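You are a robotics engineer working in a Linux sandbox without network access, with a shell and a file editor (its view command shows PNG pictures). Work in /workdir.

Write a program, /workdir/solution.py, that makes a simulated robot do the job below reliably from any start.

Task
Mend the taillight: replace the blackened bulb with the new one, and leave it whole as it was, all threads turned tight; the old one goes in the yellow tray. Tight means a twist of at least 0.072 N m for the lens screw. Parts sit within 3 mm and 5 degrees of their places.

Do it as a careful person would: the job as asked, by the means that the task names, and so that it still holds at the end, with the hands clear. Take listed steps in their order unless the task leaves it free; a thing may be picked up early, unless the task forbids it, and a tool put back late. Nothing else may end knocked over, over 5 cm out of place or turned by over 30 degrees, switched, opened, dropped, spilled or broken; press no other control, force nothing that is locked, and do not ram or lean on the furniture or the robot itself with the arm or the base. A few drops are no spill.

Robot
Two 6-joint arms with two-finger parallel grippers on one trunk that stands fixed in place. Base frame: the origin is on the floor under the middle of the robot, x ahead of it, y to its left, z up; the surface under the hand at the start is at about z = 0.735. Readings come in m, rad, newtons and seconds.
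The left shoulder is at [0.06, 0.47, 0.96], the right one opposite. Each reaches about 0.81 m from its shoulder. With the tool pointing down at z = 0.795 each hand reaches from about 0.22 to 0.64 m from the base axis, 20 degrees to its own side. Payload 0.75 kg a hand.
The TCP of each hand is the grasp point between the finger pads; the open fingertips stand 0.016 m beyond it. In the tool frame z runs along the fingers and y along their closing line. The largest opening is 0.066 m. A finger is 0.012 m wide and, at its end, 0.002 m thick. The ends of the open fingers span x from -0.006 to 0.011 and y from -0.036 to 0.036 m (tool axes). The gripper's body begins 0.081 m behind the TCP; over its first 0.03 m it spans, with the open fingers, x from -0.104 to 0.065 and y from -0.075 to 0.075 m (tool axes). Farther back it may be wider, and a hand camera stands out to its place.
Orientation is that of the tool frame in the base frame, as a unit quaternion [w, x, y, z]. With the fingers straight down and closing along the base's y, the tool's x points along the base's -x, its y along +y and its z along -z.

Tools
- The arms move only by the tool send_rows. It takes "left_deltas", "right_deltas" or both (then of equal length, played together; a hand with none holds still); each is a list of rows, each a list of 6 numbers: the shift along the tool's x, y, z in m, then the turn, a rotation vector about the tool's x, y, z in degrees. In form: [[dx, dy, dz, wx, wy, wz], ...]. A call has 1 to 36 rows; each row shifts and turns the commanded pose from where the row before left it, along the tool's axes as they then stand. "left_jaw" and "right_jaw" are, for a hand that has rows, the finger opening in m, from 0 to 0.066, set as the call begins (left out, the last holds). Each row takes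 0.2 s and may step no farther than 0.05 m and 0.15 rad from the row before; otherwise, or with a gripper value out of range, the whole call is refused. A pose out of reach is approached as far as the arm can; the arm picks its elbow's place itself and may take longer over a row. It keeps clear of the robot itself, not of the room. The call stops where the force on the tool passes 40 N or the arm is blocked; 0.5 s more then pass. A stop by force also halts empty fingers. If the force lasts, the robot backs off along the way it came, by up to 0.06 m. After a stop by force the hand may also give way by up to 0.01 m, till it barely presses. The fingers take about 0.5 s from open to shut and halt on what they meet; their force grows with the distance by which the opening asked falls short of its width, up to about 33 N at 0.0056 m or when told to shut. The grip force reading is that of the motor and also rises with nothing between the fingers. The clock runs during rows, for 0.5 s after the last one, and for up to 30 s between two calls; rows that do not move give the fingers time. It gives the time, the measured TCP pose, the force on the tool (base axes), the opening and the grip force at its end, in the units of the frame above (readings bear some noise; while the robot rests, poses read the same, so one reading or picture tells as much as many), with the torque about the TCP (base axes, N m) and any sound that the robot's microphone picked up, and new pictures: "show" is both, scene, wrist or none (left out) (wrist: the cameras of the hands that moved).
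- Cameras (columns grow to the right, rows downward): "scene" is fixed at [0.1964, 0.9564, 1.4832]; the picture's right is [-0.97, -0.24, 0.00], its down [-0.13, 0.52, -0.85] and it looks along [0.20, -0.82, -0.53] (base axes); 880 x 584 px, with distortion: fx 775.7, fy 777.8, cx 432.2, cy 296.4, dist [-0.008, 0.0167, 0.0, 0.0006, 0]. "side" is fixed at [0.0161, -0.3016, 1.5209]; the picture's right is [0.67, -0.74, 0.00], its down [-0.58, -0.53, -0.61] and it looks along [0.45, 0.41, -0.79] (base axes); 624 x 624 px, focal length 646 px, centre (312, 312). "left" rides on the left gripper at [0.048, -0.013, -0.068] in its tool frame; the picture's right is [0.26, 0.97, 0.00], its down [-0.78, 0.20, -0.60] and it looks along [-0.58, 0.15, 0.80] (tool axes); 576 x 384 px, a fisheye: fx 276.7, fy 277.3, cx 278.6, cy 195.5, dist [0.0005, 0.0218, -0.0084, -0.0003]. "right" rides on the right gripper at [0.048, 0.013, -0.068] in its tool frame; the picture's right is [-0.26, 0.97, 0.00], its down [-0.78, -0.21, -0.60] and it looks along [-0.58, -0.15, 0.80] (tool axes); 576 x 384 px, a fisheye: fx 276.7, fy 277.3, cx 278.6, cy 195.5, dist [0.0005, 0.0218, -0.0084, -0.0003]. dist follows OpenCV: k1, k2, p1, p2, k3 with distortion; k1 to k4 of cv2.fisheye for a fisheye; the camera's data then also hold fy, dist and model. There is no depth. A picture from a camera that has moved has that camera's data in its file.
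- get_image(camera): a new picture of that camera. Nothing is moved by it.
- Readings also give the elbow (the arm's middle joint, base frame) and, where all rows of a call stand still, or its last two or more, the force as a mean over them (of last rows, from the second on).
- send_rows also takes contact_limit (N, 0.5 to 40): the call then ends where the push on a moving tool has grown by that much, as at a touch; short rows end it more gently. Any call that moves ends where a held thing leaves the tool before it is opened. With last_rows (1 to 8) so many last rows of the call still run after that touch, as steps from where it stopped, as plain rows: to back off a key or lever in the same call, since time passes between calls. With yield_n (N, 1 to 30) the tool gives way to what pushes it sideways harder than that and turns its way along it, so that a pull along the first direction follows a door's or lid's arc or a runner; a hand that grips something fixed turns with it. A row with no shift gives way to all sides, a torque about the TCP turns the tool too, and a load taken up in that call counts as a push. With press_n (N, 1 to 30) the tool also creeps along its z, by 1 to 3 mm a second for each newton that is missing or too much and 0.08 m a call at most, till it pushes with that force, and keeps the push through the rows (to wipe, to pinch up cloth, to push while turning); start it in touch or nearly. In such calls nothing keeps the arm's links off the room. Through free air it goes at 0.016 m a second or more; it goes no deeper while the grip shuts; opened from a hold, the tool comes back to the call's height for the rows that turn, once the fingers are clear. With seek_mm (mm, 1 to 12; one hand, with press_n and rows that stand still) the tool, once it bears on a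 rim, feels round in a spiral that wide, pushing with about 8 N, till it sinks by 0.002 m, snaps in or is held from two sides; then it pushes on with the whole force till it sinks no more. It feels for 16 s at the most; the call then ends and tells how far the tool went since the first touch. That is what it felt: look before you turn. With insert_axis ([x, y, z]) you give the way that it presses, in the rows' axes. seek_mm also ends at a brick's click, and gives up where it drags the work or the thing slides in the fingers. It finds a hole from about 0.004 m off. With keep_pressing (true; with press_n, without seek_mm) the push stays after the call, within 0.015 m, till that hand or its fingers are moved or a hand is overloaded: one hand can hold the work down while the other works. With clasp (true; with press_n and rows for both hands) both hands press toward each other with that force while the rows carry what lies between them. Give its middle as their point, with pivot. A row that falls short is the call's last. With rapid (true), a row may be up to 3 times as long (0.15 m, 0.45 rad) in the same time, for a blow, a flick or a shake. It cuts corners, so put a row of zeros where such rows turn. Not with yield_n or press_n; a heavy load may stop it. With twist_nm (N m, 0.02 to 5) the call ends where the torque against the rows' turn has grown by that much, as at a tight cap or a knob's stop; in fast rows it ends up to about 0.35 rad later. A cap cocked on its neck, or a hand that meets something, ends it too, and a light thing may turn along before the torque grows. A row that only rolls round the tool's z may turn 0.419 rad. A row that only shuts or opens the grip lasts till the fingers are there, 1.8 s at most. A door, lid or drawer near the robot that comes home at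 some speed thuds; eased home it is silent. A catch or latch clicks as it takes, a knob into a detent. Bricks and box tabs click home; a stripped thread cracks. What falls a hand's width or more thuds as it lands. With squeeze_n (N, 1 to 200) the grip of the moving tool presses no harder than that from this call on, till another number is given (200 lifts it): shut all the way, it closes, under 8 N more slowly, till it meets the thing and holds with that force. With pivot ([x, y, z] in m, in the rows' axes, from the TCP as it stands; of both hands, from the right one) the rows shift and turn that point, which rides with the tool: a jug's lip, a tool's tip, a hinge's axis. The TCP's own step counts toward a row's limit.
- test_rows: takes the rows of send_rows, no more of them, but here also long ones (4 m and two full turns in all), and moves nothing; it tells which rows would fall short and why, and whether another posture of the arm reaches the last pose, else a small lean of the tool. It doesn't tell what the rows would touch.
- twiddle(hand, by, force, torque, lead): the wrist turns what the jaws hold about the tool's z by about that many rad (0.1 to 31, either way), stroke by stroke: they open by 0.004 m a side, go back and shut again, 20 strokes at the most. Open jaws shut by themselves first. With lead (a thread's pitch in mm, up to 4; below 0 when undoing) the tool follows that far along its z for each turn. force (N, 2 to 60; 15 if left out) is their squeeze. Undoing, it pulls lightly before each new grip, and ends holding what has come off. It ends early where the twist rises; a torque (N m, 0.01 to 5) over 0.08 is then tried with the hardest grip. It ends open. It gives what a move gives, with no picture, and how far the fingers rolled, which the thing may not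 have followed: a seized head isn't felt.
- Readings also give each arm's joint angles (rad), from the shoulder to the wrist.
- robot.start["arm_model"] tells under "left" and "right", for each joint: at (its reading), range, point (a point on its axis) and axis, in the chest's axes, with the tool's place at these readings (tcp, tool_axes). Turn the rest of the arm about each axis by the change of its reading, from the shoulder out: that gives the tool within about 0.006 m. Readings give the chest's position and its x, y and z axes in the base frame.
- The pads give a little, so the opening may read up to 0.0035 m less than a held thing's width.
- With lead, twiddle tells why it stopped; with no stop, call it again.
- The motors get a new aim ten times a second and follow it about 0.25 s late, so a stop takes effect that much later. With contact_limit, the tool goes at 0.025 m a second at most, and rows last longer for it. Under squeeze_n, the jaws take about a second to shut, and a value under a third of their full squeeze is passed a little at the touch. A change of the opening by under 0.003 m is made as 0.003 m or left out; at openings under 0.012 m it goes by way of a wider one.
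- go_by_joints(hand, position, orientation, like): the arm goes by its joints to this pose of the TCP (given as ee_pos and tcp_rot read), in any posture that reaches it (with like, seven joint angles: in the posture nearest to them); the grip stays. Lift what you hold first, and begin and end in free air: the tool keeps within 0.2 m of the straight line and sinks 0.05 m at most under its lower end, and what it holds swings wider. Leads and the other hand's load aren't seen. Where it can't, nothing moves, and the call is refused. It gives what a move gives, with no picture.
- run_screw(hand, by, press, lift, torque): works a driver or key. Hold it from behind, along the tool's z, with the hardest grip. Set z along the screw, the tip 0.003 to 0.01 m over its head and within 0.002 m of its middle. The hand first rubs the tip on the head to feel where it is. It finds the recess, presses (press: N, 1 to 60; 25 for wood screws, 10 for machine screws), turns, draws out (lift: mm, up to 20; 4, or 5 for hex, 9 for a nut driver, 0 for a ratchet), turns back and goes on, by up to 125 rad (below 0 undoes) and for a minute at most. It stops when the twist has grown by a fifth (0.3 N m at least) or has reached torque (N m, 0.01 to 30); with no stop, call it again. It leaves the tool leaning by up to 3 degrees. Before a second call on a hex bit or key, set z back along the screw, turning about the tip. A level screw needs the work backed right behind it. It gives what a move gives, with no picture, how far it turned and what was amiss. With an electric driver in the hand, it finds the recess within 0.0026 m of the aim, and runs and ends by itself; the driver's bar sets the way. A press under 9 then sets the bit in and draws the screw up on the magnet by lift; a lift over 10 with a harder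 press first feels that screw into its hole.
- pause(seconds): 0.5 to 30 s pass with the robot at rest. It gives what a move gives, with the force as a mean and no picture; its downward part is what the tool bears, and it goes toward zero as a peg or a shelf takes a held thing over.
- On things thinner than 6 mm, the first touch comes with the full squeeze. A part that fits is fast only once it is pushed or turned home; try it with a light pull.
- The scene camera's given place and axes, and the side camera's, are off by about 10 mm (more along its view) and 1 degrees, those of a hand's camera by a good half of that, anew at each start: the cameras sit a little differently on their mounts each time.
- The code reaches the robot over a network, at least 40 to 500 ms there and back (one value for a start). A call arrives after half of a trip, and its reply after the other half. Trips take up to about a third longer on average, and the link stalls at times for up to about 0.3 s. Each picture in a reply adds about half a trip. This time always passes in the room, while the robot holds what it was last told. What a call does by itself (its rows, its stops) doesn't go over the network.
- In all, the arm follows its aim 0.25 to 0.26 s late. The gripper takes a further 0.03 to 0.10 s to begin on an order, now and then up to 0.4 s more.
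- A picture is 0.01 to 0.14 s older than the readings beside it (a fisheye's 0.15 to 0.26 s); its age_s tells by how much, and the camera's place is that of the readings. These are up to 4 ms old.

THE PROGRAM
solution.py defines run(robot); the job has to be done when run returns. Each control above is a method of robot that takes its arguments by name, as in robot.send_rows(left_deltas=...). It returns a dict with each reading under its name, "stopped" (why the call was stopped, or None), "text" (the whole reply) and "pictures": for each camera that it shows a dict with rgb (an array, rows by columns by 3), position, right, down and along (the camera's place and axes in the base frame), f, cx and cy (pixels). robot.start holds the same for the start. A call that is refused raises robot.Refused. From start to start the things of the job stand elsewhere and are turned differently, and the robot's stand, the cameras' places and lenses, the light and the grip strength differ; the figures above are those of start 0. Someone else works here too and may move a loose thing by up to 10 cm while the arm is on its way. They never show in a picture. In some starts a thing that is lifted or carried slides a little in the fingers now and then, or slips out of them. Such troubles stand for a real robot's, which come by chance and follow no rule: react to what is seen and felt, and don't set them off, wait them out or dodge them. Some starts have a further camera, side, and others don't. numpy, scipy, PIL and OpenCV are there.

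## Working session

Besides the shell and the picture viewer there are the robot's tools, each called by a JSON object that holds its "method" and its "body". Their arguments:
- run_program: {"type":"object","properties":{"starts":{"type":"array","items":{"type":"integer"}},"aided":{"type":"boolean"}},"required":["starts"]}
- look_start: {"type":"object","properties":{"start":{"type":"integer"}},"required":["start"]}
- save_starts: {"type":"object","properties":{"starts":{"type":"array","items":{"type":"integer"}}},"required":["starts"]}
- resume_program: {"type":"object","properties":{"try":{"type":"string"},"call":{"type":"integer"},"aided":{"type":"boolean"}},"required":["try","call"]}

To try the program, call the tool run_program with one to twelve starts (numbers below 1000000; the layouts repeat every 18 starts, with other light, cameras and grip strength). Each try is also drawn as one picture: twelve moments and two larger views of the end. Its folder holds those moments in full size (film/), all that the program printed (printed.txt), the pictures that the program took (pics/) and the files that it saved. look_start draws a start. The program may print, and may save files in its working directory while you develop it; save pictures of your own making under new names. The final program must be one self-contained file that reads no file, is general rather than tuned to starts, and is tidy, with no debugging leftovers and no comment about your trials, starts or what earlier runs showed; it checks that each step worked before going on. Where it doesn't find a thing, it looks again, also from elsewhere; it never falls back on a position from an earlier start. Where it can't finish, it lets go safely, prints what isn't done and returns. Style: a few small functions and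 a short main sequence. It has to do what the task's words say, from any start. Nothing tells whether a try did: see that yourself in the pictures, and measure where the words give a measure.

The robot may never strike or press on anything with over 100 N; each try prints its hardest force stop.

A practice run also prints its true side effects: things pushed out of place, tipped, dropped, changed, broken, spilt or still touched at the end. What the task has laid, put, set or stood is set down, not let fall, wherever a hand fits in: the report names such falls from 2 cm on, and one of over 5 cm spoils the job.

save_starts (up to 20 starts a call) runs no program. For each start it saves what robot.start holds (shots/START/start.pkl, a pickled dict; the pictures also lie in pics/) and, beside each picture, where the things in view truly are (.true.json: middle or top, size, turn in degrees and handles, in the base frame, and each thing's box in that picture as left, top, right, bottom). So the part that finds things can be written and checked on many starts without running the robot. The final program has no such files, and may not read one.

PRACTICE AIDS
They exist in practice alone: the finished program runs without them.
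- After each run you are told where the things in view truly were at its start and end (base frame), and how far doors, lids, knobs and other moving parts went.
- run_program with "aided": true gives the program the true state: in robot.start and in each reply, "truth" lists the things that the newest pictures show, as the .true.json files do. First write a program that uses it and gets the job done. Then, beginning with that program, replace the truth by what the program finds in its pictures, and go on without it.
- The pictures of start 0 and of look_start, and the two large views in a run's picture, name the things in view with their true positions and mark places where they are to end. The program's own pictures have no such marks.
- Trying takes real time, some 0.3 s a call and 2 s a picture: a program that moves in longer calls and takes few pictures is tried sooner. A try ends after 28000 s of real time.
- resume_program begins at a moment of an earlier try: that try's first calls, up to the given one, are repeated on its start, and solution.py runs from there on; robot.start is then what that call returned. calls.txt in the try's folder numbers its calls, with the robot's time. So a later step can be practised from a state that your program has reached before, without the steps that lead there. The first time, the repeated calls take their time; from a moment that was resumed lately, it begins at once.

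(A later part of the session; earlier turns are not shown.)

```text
lens left 0.8418 [0.3075 0.073  0.7936] -90.7314 [0.068  1.1405]
astray 1.0168
astray 0.8281
astray 0.7717
astray 0.6362
== tighten_screw 1031.3
lens right 0.6178 [0.308  0.0732 0.7937] 90.0792 [-0.6263 -0.812 ]
pre right 0.8977 [-0.9667 -0.041  -1.6274] -0.9996
take right 0.0554
head [ 0.1079 -1.4101  4.3296] 0.3211 [0.675  0.5529 0.4943] 
...........t<-20,42>t<50,122>t<50,122>t<70,142>S50:<-100,0>head [-1.0725  1.7081 -0.7004] 0.0524 [0.693  0.5903 0.4677] 
.<50,109> .<100,159> S28:<-160,0> .<10,329> .<40,299> S12:<-90,0> .<160,229> .<140,179> t<150,259> head [-1.3938  2.0558 -1.1577] 0.3362 [0.65   0.5919 0.5041] 
.<100,114> .<60,114> t<70,44> .<140,124> .<60,74> S46:<-80,0> .<90,264> .<100,244> S23:<-100,0> == carry 1339.4
lens left 0.6433 [0.3029 0.0807 0.7938] 86.6913 [0.3469 1.2201]
pre left 0.9143 [ 1.0934 -1.0101  1.2891] 0.156
take left 0.0554
set [ 0.7112 -0.4697  0.6015] 0.0554
lens left 0.8442 [0.3026 0.071  0.7934] -89.839 [0.2149 1.0589]
== tighten_screw 1397.4
lens right 0.7452 [0.3037 0.0712 0.7937] -89.2964 [-0.3491 -0.419 ]
pre right 0.8295 [-0.8877  0.6037 -0.9176] -1.0812
take right 0.0554
head [ 0.4425 -1.5862  3.6028] 0.1364 [0.6146 0.5414 0.5087] 
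.........t<20,80>t<50,80>t<0,80>t<30,100>t<30,50>t<40,100>S6:<-130,0>head [ 0.1403  0.9284 -0.7426] 0.2745 [0.6605 0.5811 0.471 ] 
.<80,112> .<50,82> t<50,62> .<40,112> .<140,172> S11:<-60,0> .<140,322> .<130,322> S4:<-80,0> head [-0.684   0.5141 -0.7069] 0.0659 [0.6794 0.6331 0.472 ] 
.<100,139> .<140,109> S14:<-80,0> .<80,229> .<110,229> !<0,0> head [-0.6183  1.2611 -1.2843] 0.2656 [0.6503 0.5954 0.4856] 
.<130,143> .<70,93> t<20,133> .<150,163> .<100,63> S24:<-130,0> .<80,303> .<60,303> t<130,283> == carry 1772.7
lens left 0.7595 [0.2984 0.0776 0.7936] -91.1032 [-0.3124  0.6905]
pre left 0.9306 [0.4063 0.0763 0.9623] -0.0538
take left 0.0554
set [0.2794 0.375  2.0759] 0.0554
lens left 0.9091 [0.3952 0.0411 0.7942] -92.6739 [-0.4904  0.5475]

start 129: the program ran to its end; ended at 1814 s after 1018 calls; force stops 0; side effects: none; picture: runs/062_start129/film.png
truly, at the start (base frame, m): taillight body middle [0.426, -0.105, 0.767], turned -90.0 degrees; red tail lens middle [0.432, -0.105, 0.773], turned -90.0 degrees; new bulb middle [0.323, -0.318, 0.754], turned -138.0 degrees; lens screw middle [0.433, -0.059, 0.787], turned -90.0 degrees; lens screw middle [0.432, -0.151, 0.787], turned -90.0 degrees; yellow tray top [0.44, 0.052, 0.749], turned -91.0 degrees; yellow tray middle [0.44, 0.052, 0.76], turned -91.0 degrees; taillight parts board middle [0.376, -0.146, 0.746], turned -91.0 degrees; orange cross screwdriver middle [0.284, -0.284, 0.76], turned -91.0 degrees; taillight leaflet middle [0.693, -0.102, 0.868], turned -84.0 degrees; orange work shirt middle [0.589, 0.345, 0.781], its own corners (two of the hem, then the upper outer ends) [[0.549, 0.385, 0.737], [0.483, 0.31, 0.737], [0.605, 0.285, 0.736], [0.513, 0.451, 0.736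]], the middle of its top edge [0.59, 0.347, 0.737], 12% lying open
truly, at the end (base frame, m): taillight body middle [0.426, -0.109, 0.767], turned -91.0 degrees; red tail lens middle [0.432, -0.109, 0.773], turned -91.0 degrees; new bulb middle [0.432, -0.109, 0.773], turned 87.0 degrees; lens screw middle [0.433, -0.063, 0.787], turned 57.0 degrees; lens screw middle [0.432, -0.155, 0.787], turned 59.0 degrees; blackened bulb middle [0.427, 0.072, 0.759], turned 130.0 degrees; yellow tray top [0.441, 0.053, 0.749], turned -91.0 degrees; orange cross screwdriver middle [0.284, -0.284, 0.76], turned -91.0 degrees; taillight parts board middle [0.377, -0.146, 0.746], turned -91.0 degrees; orange work shirt middle [0.589, 0.345, 0.781], its own corners (two of the hem, then the upper outer ends) [[0.549, 0.385, 0.737], [0.483, 0.31, 0.737], [0.605, 0.285, 0.736], [0.513, 0.451, 0.736]], the middle of its top edge [0.59, 0.347, 0.737], 12% lying open
0421 -0.0788]
== press_bulb 890.8
== put_on_lens 890.8
body left 0.823 [0.3233 0.0221 0.7937] 89.9214 [ 0.1789 -0.0196]
lens left 0.6582 [0.3062 0.2889 0.7758] -89.9418 [-0.0092 -0.0819]
pre left 0.8857 [-0.2091 -0.6165  0.6951] 0.0167
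take left 0.0553
in hand 0.875 [-0.0098  0.2248 -0.6575] [-0.3113  0.0368 -0.1262]
peck [-0.1811 -1.0604  6.0477] [-0.5954  0.308 ] [0.673  0.5446] [0.6694 0.5615]
seated [-0.9161  0.1285 -1.2527]
lens left 0.7742 [0.3228 0.0228 0.7935] -89.953 [-0.0221 -0.0806]
astray 0.3848
astray 0.4893
astray 0.18
astray 0.8991
== tighten_screw 962.1
lens right 0.8839 [0.3237 0.0227 0.7948] 90.0255 [-0.3255  0.1034]
pre right 0.8068 [-0.7618  1.2701 -0.6143] -0.4199
take right 0.0553
head [-1.5903 -1.1112  3.6765] 0.1154 [0.7111 0.6607 0.5679] 
..........t<60,59>t<70,109>t<20,109>t<70,109>t<150,129>S19:<-70,0>head [ 0.3521  1.3349 -0.4321] 0.1833 [0.6223 0.6325 0.6064] 
.<60,133> .<90,143> S36:<-60,0> .<50,183> .<50,183> t<70,183> .<-50,113> !<-60,0> head [-0.5861  1.3178 -0.9533] 0.3497 [0.6781 0.6749 0.532 ] 
.<40,93> .<130,183> S26:<-90,0> .<0,93> .<10,113> S45:<-40,0> .<70,203> .<60,253> t<30,163> head [ 0.1424  2.3418 -1.6449] 0.2003 [0.6115 0.6118 0.6052] 
.<70,96> .<60,116> S29:<-70,0> .<40,186> .<100,186> t<-10,166> .<30,156> .<50,236> t<60,166> == carry 1347.8
lens left 0.9026 [0.3223 0.0314 0.793 ] 88.3818 [0.149  0.3271]
pre left 0.8429 [0.1518 1.6046 0.8597] 0.3584
take left 0.0553
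set [ 0.15    0.0348 -1.0446] 0.0553
lens left 0.6184 [0.32   0.0295 0.7932] -90.6138 [-0.1436  1.3721]
== tighten_screw 1401.3
lens right 0.8105 [0.3217 0.028  0.7939] -90.2742 [ 0.0978 -0.3744]
pre right 0.8523 [-0.8069  1.431  -1.0691] -0.3929
take right 0.0553
head [-1.0833 -3.5428  2.7019] 0.3015 [0.6174 0.6016 0.5725] 
.......t<40,111>t<40,41>t<10,121>t<20,91>t<40,111>t<10,51>t<40,111>t<20,71>t<80,121>head [-2.2539 -0.0287 -1.9028] 0.2197 [0.6672 0.7009 0.5783] 
.<80,148> .<110,148> S29:<-90,0> .<10,208> .<50,268> !<-10,0> head [ 0.5057  0.5003 -1.5097] 0.0825 [0.6608 0.6435 0.6125] 
.<140,205> .<60,145> t<40,95> .<70,135> .<80,75> S43:<-60,0> .<60,215> .<100,235> t<30,185> head [-1.6839  1.5332 -2.3418] 0.4313 [0.6838 0.6787 0.5714] 
.<110,152> .<100,62> S30:<-100,0> .<70,222> !<30,152> == carry 1753.6
lens right 0.7834 [0.3197 0.0311 0.7939] -91.3438 [-0.1133 -0.2765]
pre right 0.9403 [-0.1296  1.1523 -0.0066] 0.4113
take right 0.0553
set [-0.2427 -1.5149  0.6906] 0.0553
lens right 0.7651 [ 0.4262 -0.1147  0.7947] -91.043 [-0.3167 -0.5037]

start 130: the program ran to its end; ended at 1865 s after 1007 calls; force stops 0; side effects: none; picture: runs/062_start130/film.png
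truly, at the start (base frame, m): taillight body middle [0.385, -0.029, 0.767], turned -68.0 degrees; red tail lens middle [0.391, -0.026, 0.773], turned -68.0 degrees; new bulb middle [0.359, -0.168, 0.754], turned -135.0 degrees; lens screw middle [0.373, 0.016, 0.787], turned -68.0 degrees; lens screw middle [0.409, -0.069, 0.787], turned -68.0 degrees; yellow tray top [0.414, 0.129, 0.749], turned -90.0 degrees; orange cross screwdriver middle [0.263, -0.21, 0.76], turned -90.0 degrees; taillight parts board middle [0.354, -0.07, 0.746], turned -90.0 degrees; yellow tray middle [0.414, 0.129, 0.76], turned -90.0 degrees
truly, at the end (base frame, m): taillight body middle [0.383, -0.028, 0.767], turned -68.0 degrees; red tail lens middle [0.39, -0.025, 0.773], turned -68.0 degrees; new bulb middle [0.389, -0.026, 0.773], turned 112.0 degrees; lens screw middle [0.372, 0.017, 0.787], turned -59.0 degrees; lens screw middle [0.407, -0.068, 0.787], turned -73.0 degrees; blackened bulb middle [0.396, 0.133, 0.759], turned -160.0 degrees; yellow tray top [0.415, 0.128, 0.749], turned -90.0 degrees; orange cross screwdriver middle [0.263, -0.211, 0.76], turned -90.0 degrees; yellow tray middle [0.415, 0.128, 0.76], turned -90.0 degrees; yellow patch lead middle [0.514, -0.515, 0.737]; taillight parts board middle [0.354, -0.071, 0.746], turned -90.0 degrees; orange work shirt middle [0.589, 0.495, 0.781], its own corners (two of the hem, then the upper outer ends) [[0.549, 0.535, 0.737], [0.483, 0.461, 0.737], [0.605, 0.435, 0.736], [0.513, 0.602, 0.736]], the middle of its top edge [0.59, 0.497, 0.737], 12% lying open
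8 56.3] F [ 1.3  1.2 -2.6] 0.0374 None None
body right 0.5864 [0.2989 0.0515 0.7937] 91.7309 [0.1716 0.7975]
socket [-0.0593 -0.0926]
== press_bulb 922.9
== put_on_lens 922.9
body left 0.606 [0.2975 0.0512 0.7944] 89.3902 [ 0.4971 -0.1919]
lens left 0.9172 [0.314  0.3122 0.7777] -90.8315 [0.4776 0.2306]
pre left 0.9714 [ 0.079  -0.2793 -0.7058] -0.0227
take left 0.0554
in hand 0.9138 [-0.4     0.1612  3.6147] [0.3035 0.2936 0.1009]
peck [-0.3544 -0.3388  6.0456] [0.0311 0.3217] [0.7485 0.5588] [0.7187 0.6078]
seated [-0.3037  0.4841 -0.2731]
lens left 0.915 [0.2971 0.053  0.7943] -90.5472 [-0.0778  0.3023]
astray 0.7227
astray 1.2544
astray 0.6713
astray 0.8124
== tighten_screw 1001.4
lens right 0.86 [0.2989 0.0519 0.7933] 91.6242 [0.2509 0.1805]
pre right 0.875 [-1.0492  1.7393 -1.5861] -0.5018
take right 0.0554
head [-0.9331  1.0989  4.5199] 0.0903 [0.6378 0.7249 0.3739] 
............t<-40,43>t<40,93>t<80,183>S6:<-80,0>head [-1.5731  1.8049 -0.6533] 0.221 [0.6456 0.73   0.3831] 
.<90,94> .<80,94> t<30,64> .<50,94> .<30,-5> S21:<-50,0> .<-10,64> .<40,64> t<70,94> head [0.1122 0.8811 0.3237] 0.338 [0.627  0.7277 0.408 ] 
.<60,77> .<90,127> S38:<-50,0> .<170,247> .<90,177> S8:<0,0> .<110,147> .<110,157> S10:<-20,0> == carry 1315.8
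lens left 0.8026 [0.2962 0.0583 0.7931] 86.5998 [-0.2661  0.7505]
pre left 0.8714 [-0.4909  2.7887  0.668 ] 0.6198
take left 0.0554
set [ 0.2475 -0.31   -0.8978] 0.0554
lens left 0.8591 [0.2922 0.0567 0.7936] -90.5916 [0.2205 0.0157]
== tighten_screw 1375.2
lens right 0.7933 [0.2942 0.0558 0.7928] -88.3491 [0.3777 0.2835]
pre right 0.8977 [-1.0838  2.2333 -1.6008] -0.4855
take right 0.055
head [ 0.079  -2.1555  4.1264] 0.2017 [0.6091 0.7035 0.3934] 
...........t<80,109>t<100,99>t<100,109>t<0,-10>t<150,149>t<190,149>t<160,169>t<80,99>S8:<-90,0>head [ 0.3594  0.485  -1.0059] 0.1492 [0.6222 0.7367 0.4214] 
.<70,94> .<80,74> t<50,44> .<30,114> .<90,94> t<80,74> .<100,134> .<0,4> t<120,24> head [-1.3287  1.8551 -0.4971] 0.1039 [0.6623 0.7348 0.3916] 
.<0,61> .<40,31> t<140,151> .<70,121> .<90,121> t<100,101> .<110,171> .<10,61> t<100,51> head [-0.1457  1.8654 -0.7527] 0.2761 [0.6457 0.7304 0.4042] 
.<40,76> .<30,136> t<110,116> .<40,46> .<40,46> S23:<-140,0> .<10,166> .<0,206> S36:<40,0> == carry 1808.8
lens left 0.8562 [0.2914 0.0629 0.794 ] -91.5461 [0.1887 0.362 ]
pre left 0.9286 [ 0.547   0.5968 -0.5124] 0.06
take left 0.0554
set [-1.0086  0.6699 -0.783 ] 0.0554
lens left 0.8497 [ 0.3894 -0.0204  0.7939] -67.9527 [-0.4618  0.28  ]

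start 131: the program ran to its end; ended at 1792 s after 918 calls; force stops 0; side effects: none; picture: runs/062_start131/film.png
truly, at the start (base frame, m): taillight body middle [0.315, -0.043, 0.767], turned -74.0 degrees; red tail lens middle [0.322, -0.041, 0.773], turned -74.0 degrees; new bulb middle [0.467, -0.231, 0.759], turned -157.0 degrees; lens screw middle [0.309, 0.003, 0.787], turned -74.0 degrees; lens screw middle [0.334, -0.085, 0.787], turned -74.0 degrees; yellow tray top [0.43, 0.099, 0.749], turned -84.0 degrees; yellow tray middle [0.43, 0.099, 0.76], turned -84.0 degrees; orange cross screwdriver middle [0.313, -0.253, 0.76], turned -84.0 degrees; taillight parts board middle [0.389, -0.105, 0.746], turned -84.0 degrees; taillight leaflet middle [0.723, -0.157, 0.868], turned -82.0 degrees
truly, at the end (base frame, m): taillight body middle [0.315, -0.039, 0.767], turned -74.0 degrees; red tail lens middle [0.321, -0.038, 0.773], turned -74.0 degrees; new bulb middle [0.321, -0.038, 0.773], turned -145.0 degrees; lens screw middle [0.308, 0.007, 0.787], turned -135.0 degrees; lens screw middle [0.334, -0.082, 0.787], turned -112.0 degrees; blackened bulb middle [0.422, 0.113, 0.759], turned 72.0 degrees; yellow tray top [0.429, 0.098, 0.749], turned -84.0 degrees; orange cross screwdriver middle [0.313, -0.255, 0.76], turned -84.0 degrees; taillight parts board middle [0.389, -0.107, 0.746], turned -84.0 degrees; orange work shirt middle [0.589, 0.395, 0.781], its own corners (two of the hem, then the upper outer ends) [[0.549, 0.435, 0.737], [0.483, 0.36, 0.737], [0.605, 0.335, 0.736], [0.513, 0.501, 0.736]], the middle of its top edge [0.59, 0.397, 0.737], 12% lying open; yellow tray middle [0.429, 0.098, 0.76], turned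 -84.0 degrees
l [ 1.324  -0.4509  3.0997] [ 0.1 -1.4  5.7]
push 8 [ 1.4  4.5 13. ] [325.5847  19.9509 786.9812]
[ 939.9 heard: snap ]
push 11 [ 3.5  6.7 17.1] [325.7164  19.3546 785.7989]
  let go 946.1 est [ 0.9 -1.3 59.3] F [ 1.3  0.6 -0.5] 0.0375 None None
body right 0.8137 [0.3276 0.0229 0.7957] 86.4514 [ 0.0723 -0.1686]
socket [-0.054  -0.0793]
== press_bulb 957.0
== put_on_lens 957.0
body left 0.6895 [0.326  0.0225 0.7947] 87.2279 [-0.2036 -0.0266]
lens left 0.9241 [0.3209 0.2786 0.7784] -89.9021 [ 0.4889 -0.1011]
pre left 0.7143 [ 0.3729 -8.5144  0.3307] -0.0868
take left 0.0553
in hand 0.9815 [ 7.8589  0.06   -0.9391] [0.3517 0.1552 0.0032]
peck [-0.5624  0.9962  7.4039] [0.415  0.2851] [0.5447 0.5603] [0.5374 0.6027]
seated [ 0.7951 -0.0366  0.5441]
lens left 0.9456 [0.3258 0.0225 0.7941] -92.8106 [-0.0761 -0.2023]
astray 1.067
astray 0.8024
astray 0.7715
astray 0.879
== tighten_screw 1041.5
lens right 0.8302 [0.3278 0.0222 0.7954] 86.6682 [-0.0792 -0.2   ]
pre right 0.875 [-0.2495 -0.4312 -0.7521] -0.3439
take right 0.0551
head [-2.084   1.0467  5.1385] 0.297 [0.7129 0.6422 0.4195] 
.............t<100,120>S18:<-110,0>head [-0.7603  2.6794 -0.3794] 0.2 [0.7198 0.6676 0.4523] 
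.<110,223> .<70,143> S7:<-60,0> .<120,263> .<80,263> S18:<-20,0> .<110,143> .<120,193> t<70,173> head [-1.533   1.8612 -0.8491] 0.1005 [0.6934 0.6726 0.43  ] 
.<80,69> .<120,129> S4:<10,0> .<60,249> .<100,249> S41:<-30,0> .<10,209> .<100,249> S2:<0,0> == carry 1362.3
lens left 0.6471 [0.3229 0.0292 0.7925] 85.215 [-1.9822  0.6498]
pre left 0.9571 [0.0309 0.4849 2.0527] -0.0687
take left 0.0553
set [-0.741   0.5472 -1.0678] 0.0553
lens left 0.7451 [0.3188 0.0267 0.7946] -90.1789 [ 0.2598 -0.1498]
== tighten_screw 1422.3
lens right 0.7025 [0.3195 0.027  0.7948] -90.5581 [ 0.202 -0.877]
pre right 0.8523 [ 1.0478 -0.1723 -0.215 ] -0.5192
take right 0.0551
head [-1.7362 -0.6215  4.3664] 0.2249 [0.7006 0.6552 0.4285] 
...........S129:<20,0>head [-0.5385  1.8185  0.3764] 0.3116 [0.6927 0.6604 0.4461] 
.<80,79> .<50,79> t<40,119> .<40,99> .<80,79> t<60,79> .<90,139> .<150,189> S4:<-30,0> head [ 1.461  -0.1144 -0.0098] 0.5431 [0.6491 0.6655 0.4682] 
.<150,158> .<140,158> S3:<-40,0> .<150,338> .<150,338> S14:<0,0> .<180,298> .<120,268> S56:<10,0> == carry 1727.9
lens left 0.7792 [0.3194 0.0319 0.7947] -92.1674 [ 0.1468 -0.3439]
pre left 0.9296 [-0.1284  0.6932 -0.3446] -0.1784
take left 0.0553
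set [-0.019   1.109   0.7351] 0.0553
lens left 0.9103 [ 0.3249 -0.0406  0.7948] -74.1013 [-0.1593  0.5015]

start 132: the program ran to its end; ended at 1772 s after 962 calls; force stops 0; side effects: none; picture: runs/062_start132/film.png
truly, at the start (base frame, m): taillight body middle [0.351, -0.014, 0.767], turned -103.0 degrees; red tail lens middle [0.358, -0.016, 0.773], turned -103.0 degrees; new bulb middle [0.322, -0.201, 0.754], turned -106.0 degrees; lens screw middle [0.368, 0.029, 0.787], turned -103.0 degrees; lens screw middle [0.347, -0.06, 0.787], turned -103.0 degrees; yellow tray top [0.379, 0.144, 0.749], turned -85.0 degrees; yellow tray middle [0.379, 0.144, 0.76], turned -85.0 degrees; taillight parts board middle [0.337, -0.06, 0.746], turned -85.0 degrees; orange cross screwdriver middle [0.26, -0.208, 0.76], turned -85.0 degrees; taillight leaflet middle [0.669, -0.072, 0.868], turned -107.0 degrees; orange work shirt middle [0.539, 0.445, 0.781], its own corners (two of the hem, then the upper outer ends) [[0.499, 0.485, 0.737], [0.433, 0.41, 0.737], [0.555, 0.385, 0.736], [0.463, 0.551, 0.736]], the middle of its top edge [0.54, 0.447, 0.737], 12% lying open
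truly, at the end (base frame, m): taillight body middle [0.352, -0.013, 0.767], turned -103.0 degrees; red tail lens middle [0.358, -0.015, 0.773], turned -103.0 degrees; new bulb middle [0.358, -0.014, 0.773], turned 76.0 degrees; lens screw middle [0.369, 0.03, 0.787], turned 87.0 degrees; lens screw middle [0.348, -0.059, 0.787], turned 148.0 degrees; blackened bulb middle [0.371, 0.15, 0.759], turned 151.0 degrees; yellow tray top [0.378, 0.143, 0.749], turned -85.0 degrees; orange cross screwdriver middle [0.259, -0.209, 0.76], turned -85.0 degrees; yellow tray middle [0.378, 0.143, 0.76], turned -85.0 degrees; yellow patch lead middle [0.464, -0.565, 0.737]; orange work shirt middle [0.539, 0.445, 0.781], its own corners (two of the hem, then the upper outer ends) [[0.499, 0.485, 0.737], [0.433, 0.41, 0.737], [0.555, 0.385, 0.736], [0.463, 0.551, 0.736]], the middle of its top edge [0.54, 0.447, 0.737], 12% lying open; taillight parts board middle [0.336, -0.061, 0.746], turned -85.0 degrees; yellow plug middle [0.559, -0.529, 0.741], turned -90.0 degrees
87.067 [-0.3359  0.2484]
lens left 0.8589 [0.3227 0.315  0.7766] -89.3686 [-0.0825 -0.0742]
pre left 0.9306 [ 0.5458 -0.2494  1.1318] 0.0219
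take left 0.0552
in hand 0.9655 [ 0.146   0.0787 -0.3503] [ 0.0413 -0.1089 -0.2193]
peck [-1.2726 -0.9506  7.1959] [-0.388  0.05 ] [0.75   0.5623] [0.75   0.6129]
seated [-1.232   2.1211 -0.4591]
lens left 0.7115 [ 0.3144 -0.003   0.7932] -92.9201 [-0.3172  0.7608]
astray 0.2642
astray 0.6623
astray 0.9499
astray 1.5756
== tighten_screw 976.6
lens right 0.773 [ 0.3146 -0.0028  0.7948] 87.3088 [-1.7285  0.2691]
pre right 0.8409 [-0.8699  0.7939 -0.2586] -0.3737
take right 0.0552
head [ 1.7986 -0.638   4.1194] 0.1443 [0.6636 0.5802 0.5359] 
...........t<100,188>S76:<-60,0>head [0.697  1.638  0.0226] 0.1672 [0.648  0.6048 0.5464] 
.<30,108> .<-10,58> t<50,38> .<20,128> .<110,158> S41:<-30,0> .<150,328> .<90,258> S7:<-60,0> head [-0.5639  1.711  -1.1966] 0.3547 [0.6622 0.6457 0.5213] 
.<130,178> .<120,198> S9:<-70,0> .<30,198> .<80,228> S22:<-70,0> .<130,318> .<60,228> S21:<-110,0> == carry 1266.4
lens left 0.6688 [0.3141 0.0019 0.7935] 84.9789 [-0.9494  0.7357]
pre left 0.9444 [ 0.8152 -0.8586  1.4916] 0.0084
take left 0.0552
carry: the left arm stopped: stopped in row 7 (left hand): the held thing left the tool; the commanded pose is now the measured one
== carry 1302.8
lens left 0.8411 [0.314  0.0027 0.7941] 84.9416 [0.0718 0.3667]
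pre left 0.9155 [ 0.3856 -0.7793  0.7184] -0.0982
take left 0.0552
set [0.4083 0.8798 0.6563] 0.0552
lens left 0.7436 [0.3102 0.     0.7942] -90.1103 [0.1276 0.9371]
== tighten_screw 1359.6
lens right 0.7099 [0.3102 0.0006 0.7936] -89.9089 [-1.7106 -0.2855]
pre right 0.8295 [-1.3607  1.1257 -0.6668] -0.1691
take right 0.0552
head [ 2.1549 -1.7776  4.2901] 0.4324 [0.6069 0.6233 0.5632] 
............S93:<-70,0>head [0.5523 1.6439 0.5292] 0.1753 [0.627  0.6622 0.518 ] 
.<50,83> .<60,103> t<70,103> .<30,63> .<30,123> t<100,123> .<130,173> .<130,173> S2:<-40,0> head [ 1.3104  0.8916 -0.7271] 0.3154 [0.6284 0.6665 0.5222] 
.<140,193> .<170,203> S3:<-160,0> .<40,273> .<130,413> S49:<-90,0> head [-1.3452  0.785  -0.043 ] 0.2817 [0.6845 0.6898 0.4913] 
.<120,159> .<90,139> S21:<-60,0> .<80,229> .<100,279> S26:<-50,0> .<30,179> .<100,249> S9:<-40,0> == carry 1714.2
lens left 0.7115 [0.3113 0.009  0.794 ] -91.63 [-0.22    1.4378]
pre left 0.9726 [-1.0684 -0.9444  0.8064] -0.0601
take left 0.0552
set [-0.392  -0.1892  2.1588] 0.0552
lens left 0.8224 [ 0.3671 -0.0208  0.7941] -103.7054 [-1.1578  0.498 ]

start 133: the program ran to its end; ended at 1692 s after 959 calls; force stops 0; side effects: none; picture: runs/062_start133/film.png
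truly, at the start (base frame, m): taillight body middle [0.414, -0.076, 0.767], turned -125.0 degrees; red tail lens middle [0.419, -0.08, 0.773], turned -125.0 degrees; new bulb middle [0.434, -0.193, 0.754], turned -108.0 degrees; lens screw middle [0.446, -0.042, 0.787], turned -125.0 degrees; lens screw middle [0.393, -0.118, 0.787], turned -125.0 degrees; yellow tray top [0.427, 0.134, 0.749], turned -86.0 degrees; yellow tray middle [0.427, 0.134, 0.76], turned -86.0 degrees; taillight parts board middle [0.379, -0.069, 0.746], turned -86.0 degrees; orange cross screwdriver middle [0.298, -0.214, 0.76], turned -86.0 degrees; taillight leaflet middle [0.738, 0.076, 0.868], turned -79.0 degrees
truly, at the end (base frame, m): taillight body middle [0.415, -0.076, 0.767], turned -125.0 degrees; red tail lens middle [0.42, -0.08, 0.773], turned -125.0 degrees; new bulb middle [0.42, -0.08, 0.773], turned 54.0 degrees; lens screw middle [0.446, -0.042, 0.787], turned 138.0 degrees; lens screw middle [0.394, -0.118, 0.787], turned 140.0 degrees; blackened bulb middle [0.416, 0.144, 0.759], turned 107.0 degrees; yellow tray top [0.427, 0.132, 0.749], turned -87.0 degrees; orange cross screwdriver middle [0.298, -0.216, 0.76], turned -87.0 degrees; yellow tray middle [0.427, 0.132, 0.76], turned -87.0 degrees; yellow patch lead middle [0.514, -0.515, 0.737]; taillight parts board middle [0.379, -0.071, 0.746], turned -87.0 degrees; orange work shirt middle [0.589, 0.495, 0.781], its own corners (two of the hem, then the upper outer ends) [[0.549, 0.535, 0.737], [0.483, 0.46, 0.737], [0.605, 0.435, 0.736], [0.513, 0.601, 0.736]], the middle of its top edge [0.59, 0.497, 0.737], 12% lying open
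_bulb 881.6
== put_on_lens 881.6
body left 0.5867 [0.3136 0.0322 0.795 ] 88.5183 [0.6895 0.132 ]
lens left 0.9808 [0.3498 0.3144 0.7767] -89.8438 [0.4286 0.4726]
pre left 0.8714 [ 0.1292 -3.3306  0.5396] 0.0621
take left 0.0552
in hand 0.9474 [3.3843 0.1789 0.1332] [-0.4113 -0.3409 -0.0108]
peck [-0.0666 -0.0441  5.8242] [-0.5231  0.4   ] [0.6845 0.5683] [0.6464 0.6054]
seated [ 0.1392  0.2824 -0.3584]
lens left 0.7123 [0.314  0.0341 0.7945] -91.378 [0.112  1.5502]
astray 1.265
astray 2.1074
astray 1.1256
astray 0.6407
== tighten_screw 956.8
lens right 0.7325 [0.313  0.0325 0.7942] 87.0027 [ 0.0342 -0.8243]
pre right 0.8523 [-0.0454  1.0971  0.4266] 0.1701
take right 0.0552
head [-0.9515 -0.2924  3.6361] 0.197 [0.6848 0.7145 0.4017] 
.........t<20,110>t<20,90>t<110,140>t<50,70>t<60,110>S15:<-90,0>head [-0.6447  0.9888 -0.0381] 0.1664 [0.6919 0.7226 0.3946] 
.<40,64> .<110,124> S25:<-20,0> .<-10,104> .<140,244> t<130,244> .<170,294> .<160,254> S2:<-100,0> head [-1.0809  1.11   -0.2609] 0.1575 [0.6953 0.7598 0.3844] 
.<70,64> .<110,134> S10:<-110,0> .<110,344> .<120,344> S9:<-90,0> .<60,244> .<70,204> S20:<-80,0> == carry 1246.9
lens left 0.8667 [0.3117 0.0389 0.7942] 86.5702 [ 0.7323 -0.1172]
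pre left 0.7917 [ 0.8351  2.7992 -0.2825] 0.5925
take left 0.0552
carry: the left arm stopped: stopped in row 6 (left hand): the held thing left the tool; the commanded pose is now the measured one
== carry 1280.7
lens left 0.8933 [0.3129 0.0402 0.7941] 86.1696 [ 0.3804 -0.2124]
pre left 0.8714 [-0.4273  2.7358 -0.1565] 0.4009
take left 0.0552
set [-0.4443  0.2534 -0.1288] 0.0552
lens left 0.8311 [0.3115 0.0383 0.7948] -90.2912 [0.8477 0.2549]
== tighten_screw 1335.5
lens right 0.7325 [0.3097 0.0374 0.7942] -91.9324 [ 0.2822 -0.8342]
pre right 0.8409 [0.8833 1.0756 0.221 ] 0.1085
take right 0.0552
head [ 1.5033 -0.0556  4.193 ] 0.1355 [0.6017 0.6816 0.4367] 
...........t<30,44>t<10,4>t<50,44>S24:<-80,0>head [-2.0585 -0.3449 -0.8906] 0.1369 [0.6986 0.7338 0.3815] 
.<100,152> .<70,122> S34:<-110,0> .<70,322> .<110,342> S50:<-110,0> .<60,292> .<130,322> t<160,312> head [-0.8998  1.1048 -1.0962] 0.2312 [0.6461 0.7219 0.3966] 
.<80,134> .<140,174> t<50,124> .<150,124> .<130,154> S4:<-120,0> .<60,274> .<100,274> S4:<-70,0> == carry 1636.3
lens right 0.7812 [0.3065 0.0402 0.795 ] -93.8073 [ 0.092  -0.0412]
pre right 1.0 [ 0.6449 -0.4867  0.7148] -0.2821
take right 0.0552
set [0.1788 0.3186 3.3839] 0.0552
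lens right 0.8438 [ 0.4188 -0.0817  0.7943] -125.9886 [ 0.4831 -0.5813]

start 134: the program ran to its end; ended at 1623 s after 909 calls; force stops 0; side effects: none; picture: runs/062_start134/film.png
truly, at the start (base frame, m): taillight body middle [0.405, -0.033, 0.767], turned -70.0 degrees; red tail lens middle [0.411, -0.03, 0.773], turned -70.0 degrees; new bulb middle [0.449, -0.236, 0.754], turned 162.0 degrees; lens screw middle [0.395, 0.013, 0.787], turned -70.0 degrees; lens screw middle [0.427, -0.073, 0.787], turned -70.0 degrees; yellow tray top [0.43, 0.142, 0.749], turned -86.0 degrees; yellow tray middle [0.43, 0.142, 0.76], turned -86.0 degrees; orange cross screwdriver middle [0.301, -0.207, 0.76], turned -86.0 degrees; taillight parts board middle [0.382, -0.062, 0.746], turned -86.0 degrees; taillight leaflet middle [0.707, -0.113, 0.868], turned -85.0 degrees
truly, at the end (base frame, m): taillight body middle [0.403, -0.034, 0.767], turned -71.0 degrees; red tail lens middle [0.409, -0.032, 0.773], turned -70.0 degrees; new bulb middle [0.409, -0.032, 0.773], turned 107.0 degrees; lens screw middle [0.393, 0.011, 0.787], turned -41.0 degrees; lens screw middle [0.424, -0.075, 0.787], turned -164.0 degrees; blackened bulb middle [0.415, 0.14, 0.759], turned -138.0 degrees; yellow tray top [0.429, 0.14, 0.749], turned -86.0 degrees; orange cross screwdriver middle [0.301, -0.208, 0.76], turned -86.0 degrees; yellow tray middle [0.429, 0.14, 0.76], turned -86.0 degrees; orange work shirt middle [0.589, 0.445, 0.781], its own corners (two of the hem, then the upper outer ends) [[0.549, 0.485, 0.737], [0.483, 0.41, 0.737], [0.605, 0.385, 0.736], [0.513, 0.551, 0.736]], the middle of its top edge [0.59, 0.447, 0.737], 12% lying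 open; yellow patch lead middle [0.514, -0.565, 0.737]; taillight parts board middle [0.382, -0.063, 0.746], turned -86.0 degrees
939  0.7081] [-2.2 -2.9  4. ]
push 8 [-0.8 -1.3 13. ] [321.3643  45.297  788.1793]
[ 839.7 heard: snap ]
push 11 [ 1.6  4.5 15.2] [321.6092  45.8598 787.8692]
  let go 846.0 est [ 2.3 -1.2 58. ] F [ 1.8  2.8 -1.5] 0.0377 None None
body right 0.8671 [0.3232 0.053  0.794 ] 86.1416 [ 0.2363 -0.139 ]
socket [ 0.0181 -0.0755]
== press_bulb 854.1
== put_on_lens 854.1
body left 0.6808 [0.323  0.0529 0.7942] 87.4912 [-0.083   0.0999]
lens left 0.9461 [0.3317 0.3223 0.777 ] -88.873 [-1.0707 -1.1003]
pre left 0.8 [ 0.3202 -3.327   1.4152] -0.2166
take left 0.0553
in hand 0.9483 [ 4.5179  0.1968 -0.653 ] [-0.3072  0.3938  0.0843]
peck [ 0.2981 -0.5665  6.2207] [0.1669 0.6957] [0.7499 0.5839] [0.75   0.5888]
seated [-0.1698  0.1963  0.9215]
lens left 0.6711 [0.3225 0.0531 0.7936] -92.6121 [-1.4365  0.6172]
astray 0.5404
astray 1.3354
astray 1.5132
astray 1.5603
== tighten_screw 928.0
lens right 0.8101 [0.3231 0.053  0.7943] 86.032 [ 0.3664 -0.3344]
pre right 0.8977 [ 0.7546 -0.661  -1.3651] -0.2253
take right 0.0551
head [-2.9025  1.5978  4.9661] 0.5573 [0.6018 0.6507 0.3319] 
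.............S103:<-20,0>head [ 0.7778  2.5149 -0.2834] 0.3857 [0.5986 0.6669 0.377 ] 
.<60,58> .<40,88> S23:<-80,0> .<-30,128> .<70,108> S17:<-50,0> .<110,198> .<160,248> S6:<-50,0> head [-0.4636  0.6728 -0.3559] 0.2821 [0.6357 0.6786 0.371 ] 
.<70,88> .<70,138> S12:<-70,0> .<60,228> .<160,298> S4:<-50,0> .<140,228> .<130,228> S14:<-40,0> == carry 1210.9
lens left 0.7756 [0.3211 0.0576 0.7936] 84.557 [-1.0755 -0.1306]
pre left 0.8472 [-0.2819 -1.0353  1.116 ] -0.1065
take left 0.0553
set [0.0972 0.2826 0.2475] 0.0553
lens left 0.7806 [0.3209 0.0518 0.7944] -90.0779 [-0.9796  0.3228]
== tighten_screw 1269.8
lens right 0.8408 [0.3214 0.052  0.7947] -91.5151 [0.9754 0.2602]
pre right 0.8977 [ 0.8489 -0.6498 -0.5176] -0.1071
take right 0.0551
head [-2.4542 -0.4683  5.2324] 0.2755 [0.665  0.6496 0.316 ] 
.............t<10,95>S57:<-40,0>head [ 0.6878  0.8198 -0.3473] 0.2025 [0.6004 0.6506 0.3815] 
.<80,74> .<110,124> S8:<-70,0> .<150,264> .<110,284> S6:<-80,0> .<30,124> .<150,234> S19:<-10,0> head [ 1.8263  1.1118 -0.7241] 0.4135 [0.5808 0.6491 0.4111] 
.<60,60> .<40,0> S8:<-60,0> .<150,300> .<110,280> S21:<0,0> .<60,160> .<70,200> S16:<-20,0> == carry 1567.2
lens right 0.7938 [0.3249 0.055  0.7938] -94.5993 [ 0.4184 -0.6575]
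pre right 0.9863 [ 0.0501 -0.3573  0.8559] -0.0184
take right 0.0553
set [ 0.2234 -1.4278  0.7875] 0.0553
lens right 0.6037 [ 0.4065 -0.0331  0.7944] -71.2565 [-0.5732  0.3918]
```

```bash
cd /workdir; ls runs | tail -14; for s in 122 124 125 126 127 128 129 130 131 132 133 134; do echo "--- $s"; grep -nE "^[a-z_]+: |Stopped|A lens screw|^== " runs/062_start$s/printed.txt | sed 's/.*== /== /' | cut -c1-110 | tr '\n' ';' ; echo; done
```

```text
061_start118
061_start123
062_start122
062_start124
062_start125
062_start126
062_start127
062_start128
062_start129
062_start130
062_start131
062_start132
062_start133
062_start134
--- 122
== get_ready 0.0;== carry 169.1;== undo_screw 223.5;== carry 432.8;== undo_screw 496.8;== take_off_lens 710.4;== discard_bulb 841.7;== fit_bulb 960.5;80:fit_bulb: the new bulb does not go in;== fit_bulb 1139.0;== press_bulb 1233.4;== put_on_lens 1233.4;== tighten_screw 1321.8;124:carry: the left arm stopped: stopped in row 6 (left hand): the held thing left the tool; the commanded pos;== carry 1764.1;== tighten_screw 1824.3;
--- 124
== get_ready 0.0;== carry 120.6;== undo_screw 166.8;== carry 403.0;== undo_screw 466.6;== take_off_lens 656.2;== discard_bulb 771.2;== fit_bulb 887.4;== press_bulb 986.3;== put_on_lens 986.3;85:put_on_lens: the lens does not sit on the body;== put_on_lens 1105.3;== take_off_lens 1105.3;90:take_off_lens: the lens is not where it was;== take_off_lens 1142.3;94:take_off_lens: the lens is not where it was;== take_off_lens 1180.8;130:put_on_lens: the screws do not find their posts;== put_on_lens 1511.7;135:put_on_lens: the lens is not to be seen;136:Stopped: put_on_lens failed 3 times. Not done: put the lens on; tighten the screws; set the taillight back;
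--- 125
== get_ready 0.0;== carry 123.8;== undo_screw 176.7;== carry 354.9;== undo_screw 414.4;== take_off_lens 591.0;== discard_bulb 694.0;== fit_bulb 795.2;== press_bulb 875.0;== put_on_lens 875.0;== tighten_screw 952.1;== tighten_screw 1334.5;
--- 126
== get_ready 0.0;== carry 160.9;== undo_screw 211.5;== carry 386.9;== undo_screw 438.6;== take_off_lens 616.7;== discard_bulb 724.5;== fit_bulb 820.1;== press_bulb 942.4;== put_on_lens 942.4;== tighten_screw 1025.4;== tighten_screw 1404.7;
--- 127
== get_ready 0.0;== carry 131.2;== undo_screw 179.3;== carry 376.8;== undo_screw 435.6;== take_off_lens 625.6;== discard_bulb 737.4;== fit_bulb 844.2;== press_bulb 971.2;== put_on_lens 971.2;== tighten_screw 1058.6;== tighten_screw 1452.5;
--- 128
== get_ready 0.0;== carry 113.1;== undo_screw 156.6;== carry 329.2;== undo_screw 388.1;== take_off_lens 560.6;== discard_bulb 678.2;== fit_bulb 777.5;62:fit_bulb: the right hand has not got hold;== fit_bulb 840.7;== press_bulb 946.2;== put_on_lens 946.2;== tighten_screw 1031.3;== tighten_screw 1397.4;
--- 129
== get_ready 0.0;== carry 108.7;== undo_screw 163.5;== carry 334.5;== undo_screw 395.7;== take_off_lens 563.4;== discard_bulb 668.7;== fit_bulb 770.0;== press_bulb 890.8;== put_on_lens 890.8;== tighten_screw 962.1;== tighten_screw 1401.3;
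--- 130
== get_ready 0.0;== carry 112.5;== undo_screw 160.9;== carry 343.7;22:carry: the left arm stopped: stopped in row 7 (left hand): the held thing left the tool; the commanded pose;== carry 381.3;== undo_screw 430.2;== take_off_lens 611.7;== discard_bulb 733.8;== fit_bulb 831.3;== press_bulb 922.9;== put_on_lens 922.9;== tighten_screw 1001.4;== tighten_screw 1375.2;
--- 131
== get_ready 0.0;== carry 122.7;== undo_screw 170.5;== carry 359.1;== undo_screw 422.1;== take_off_lens 611.9;== discard_bulb 731.8;== fit_bulb 841.3;== press_bulb 957.0;== put_on_lens 957.0;== tighten_screw 1041.5;== tighten_screw 1422.3;
--- 132
== get_ready 0.0;== carry 115.3;10:carry: the left arm stopped: stopped in row 16 (left hand): the held thing left the tool; the commanded pos;== carry 145.6;== undo_screw 152.8;== carry 326.7;== undo_screw 381.2;== take_off_lens 557.0;== discard_bulb 665.0;== fit_bulb 761.7;== press_bulb 894.1;== put_on_lens 894.1;== tighten_screw 976.6;106:carry: the left arm stopped: stopped in row 7 (left hand): the held thing left the tool; the commanded pos;== carry 1302.8;== tighten_screw 1359.6;
--- 133
== get_ready 0.0;== carry 120.3;10:carry: the right arm stopped: stopped in row 9 (right hand): the held thing left the tool; the commanded po;== carry 150.6;== undo_screw 206.7;== carry 371.0;== undo_screw 433.3;== take_off_lens 598.2;== discard_bulb 698.3;== fit_bulb 795.1;== press_bulb 881.6;== put_on_lens 881.6;== tighten_screw 956.8;101:carry: the left arm stopped: stopped in row 6 (left hand): the held thing left the tool; the commanded pos;== carry 1280.7;== tighten_screw 1335.5;
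--- 134
== get_ready 0.0;== carry 114.0;== undo_screw 164.6;== carry 337.2;== undo_screw 407.3;== take_off_lens 570.1;== discard_bulb 676.4;== fit_bulb 771.5;== press_bulb 854.1;== put_on_lens 854.1;== tighten_screw 928.0;== tighten_screw 1269.8;
```

View /workdir/runs/062_start124/film.png

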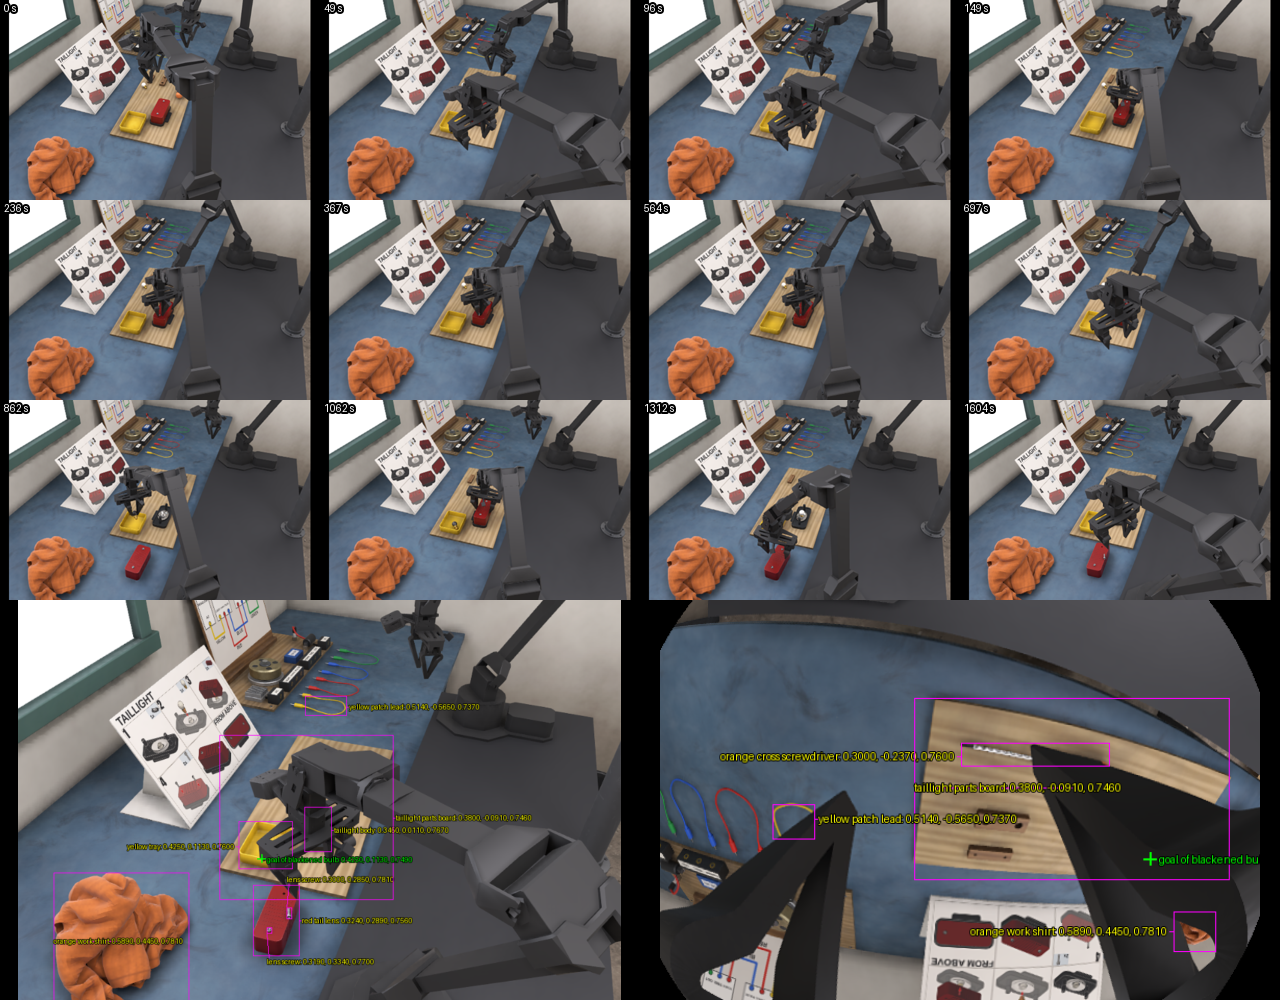

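```bash
cd /workdir/runs; sed -n 68,100p 062_start124/printed.txt | cut -c1-200; ls 062_start124 | head; sed -n 200,204p 062_start124/calls.txt | cut -c1-400
```

```text
body right 0.6883 [0.3226 0.0185 0.7931] 92.4524 [-0.4403  0.1567]
socket [ 0.0386 -0.0856]
== press_bulb 986.3
== put_on_lens 986.3
body left 0.6364 [0.3228 0.0183 0.7951] 92.1185 [1.1857 0.2344]
lens left 0.9408 [0.3209 0.2986 0.7756] -90.0283 [ 0.0721 -0.4628]
pre left 0.9571 [ 0.1517 -0.7302  0.1653] -0.2269
take left 0.0554
in hand 0.9474 [ 0.3218  0.3086 -0.0231] [-0.7486 -0.1507 -0.1408]
peck [-0.0046  0.3506  8.1412] [0.1156 0.8034] [0.5847 0.6137] [0.6135 0.6012]
seated [ 0.974  -2.9517  4.052 ]
seated [ 1.8586 -2.5278  2.8564]
seated [-1.7731 -0.3476  3.314 ]
seated [-1.17    2.7582  2.6734]
seated [ 0.5723 -1.624   2.6755]
seated [0.3792 0.4881 2.315 ]
lens left 0.9247 [0.3253 0.0191 0.7967] -85.8395 [0.6272 2.5985]
put_on_lens: the lens does not sit on the body
== put_on_lens 1105.3
== take_off_lens 1105.3
lens left 0.8684 [0.3251 0.0195 0.7979] -85.8834 [1.5218 2.6855]
pre right 0.4318 [3.577  0.8082 1.9709] -2.683
take_off_lens: the lens is not where it was
== take_off_lens 1142.3
lens left 0.9408 [0.3255 0.0191 0.7977] -85.9343 [0.6797 3.0206]
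pre right 0.4432 [3.1895 2.6461 1.8473] -4.3166
take_off_lens: the lens is not where it was
== take_off_lens 1180.8
lens left 0.7667 [0.3246 0.0196 0.797 ] -86.0245 [0.2955 4.099 ]
pre right 0.5341 [ 2.7203 -5.791   4.0832] 0.433
take right 0.0556
pre left 0.806 [-1.5355  2.4814  3.4925] 2.2824
take left 0.0551
calls.txt
film
film.png
log.pkl
pics
printed.txt
solution.py
200 361.9 s send_rows
201 365.1 s send_rows
202 366.7 s send_rows
203 368.9 s send_rows
204 372.1 s send_rows
```

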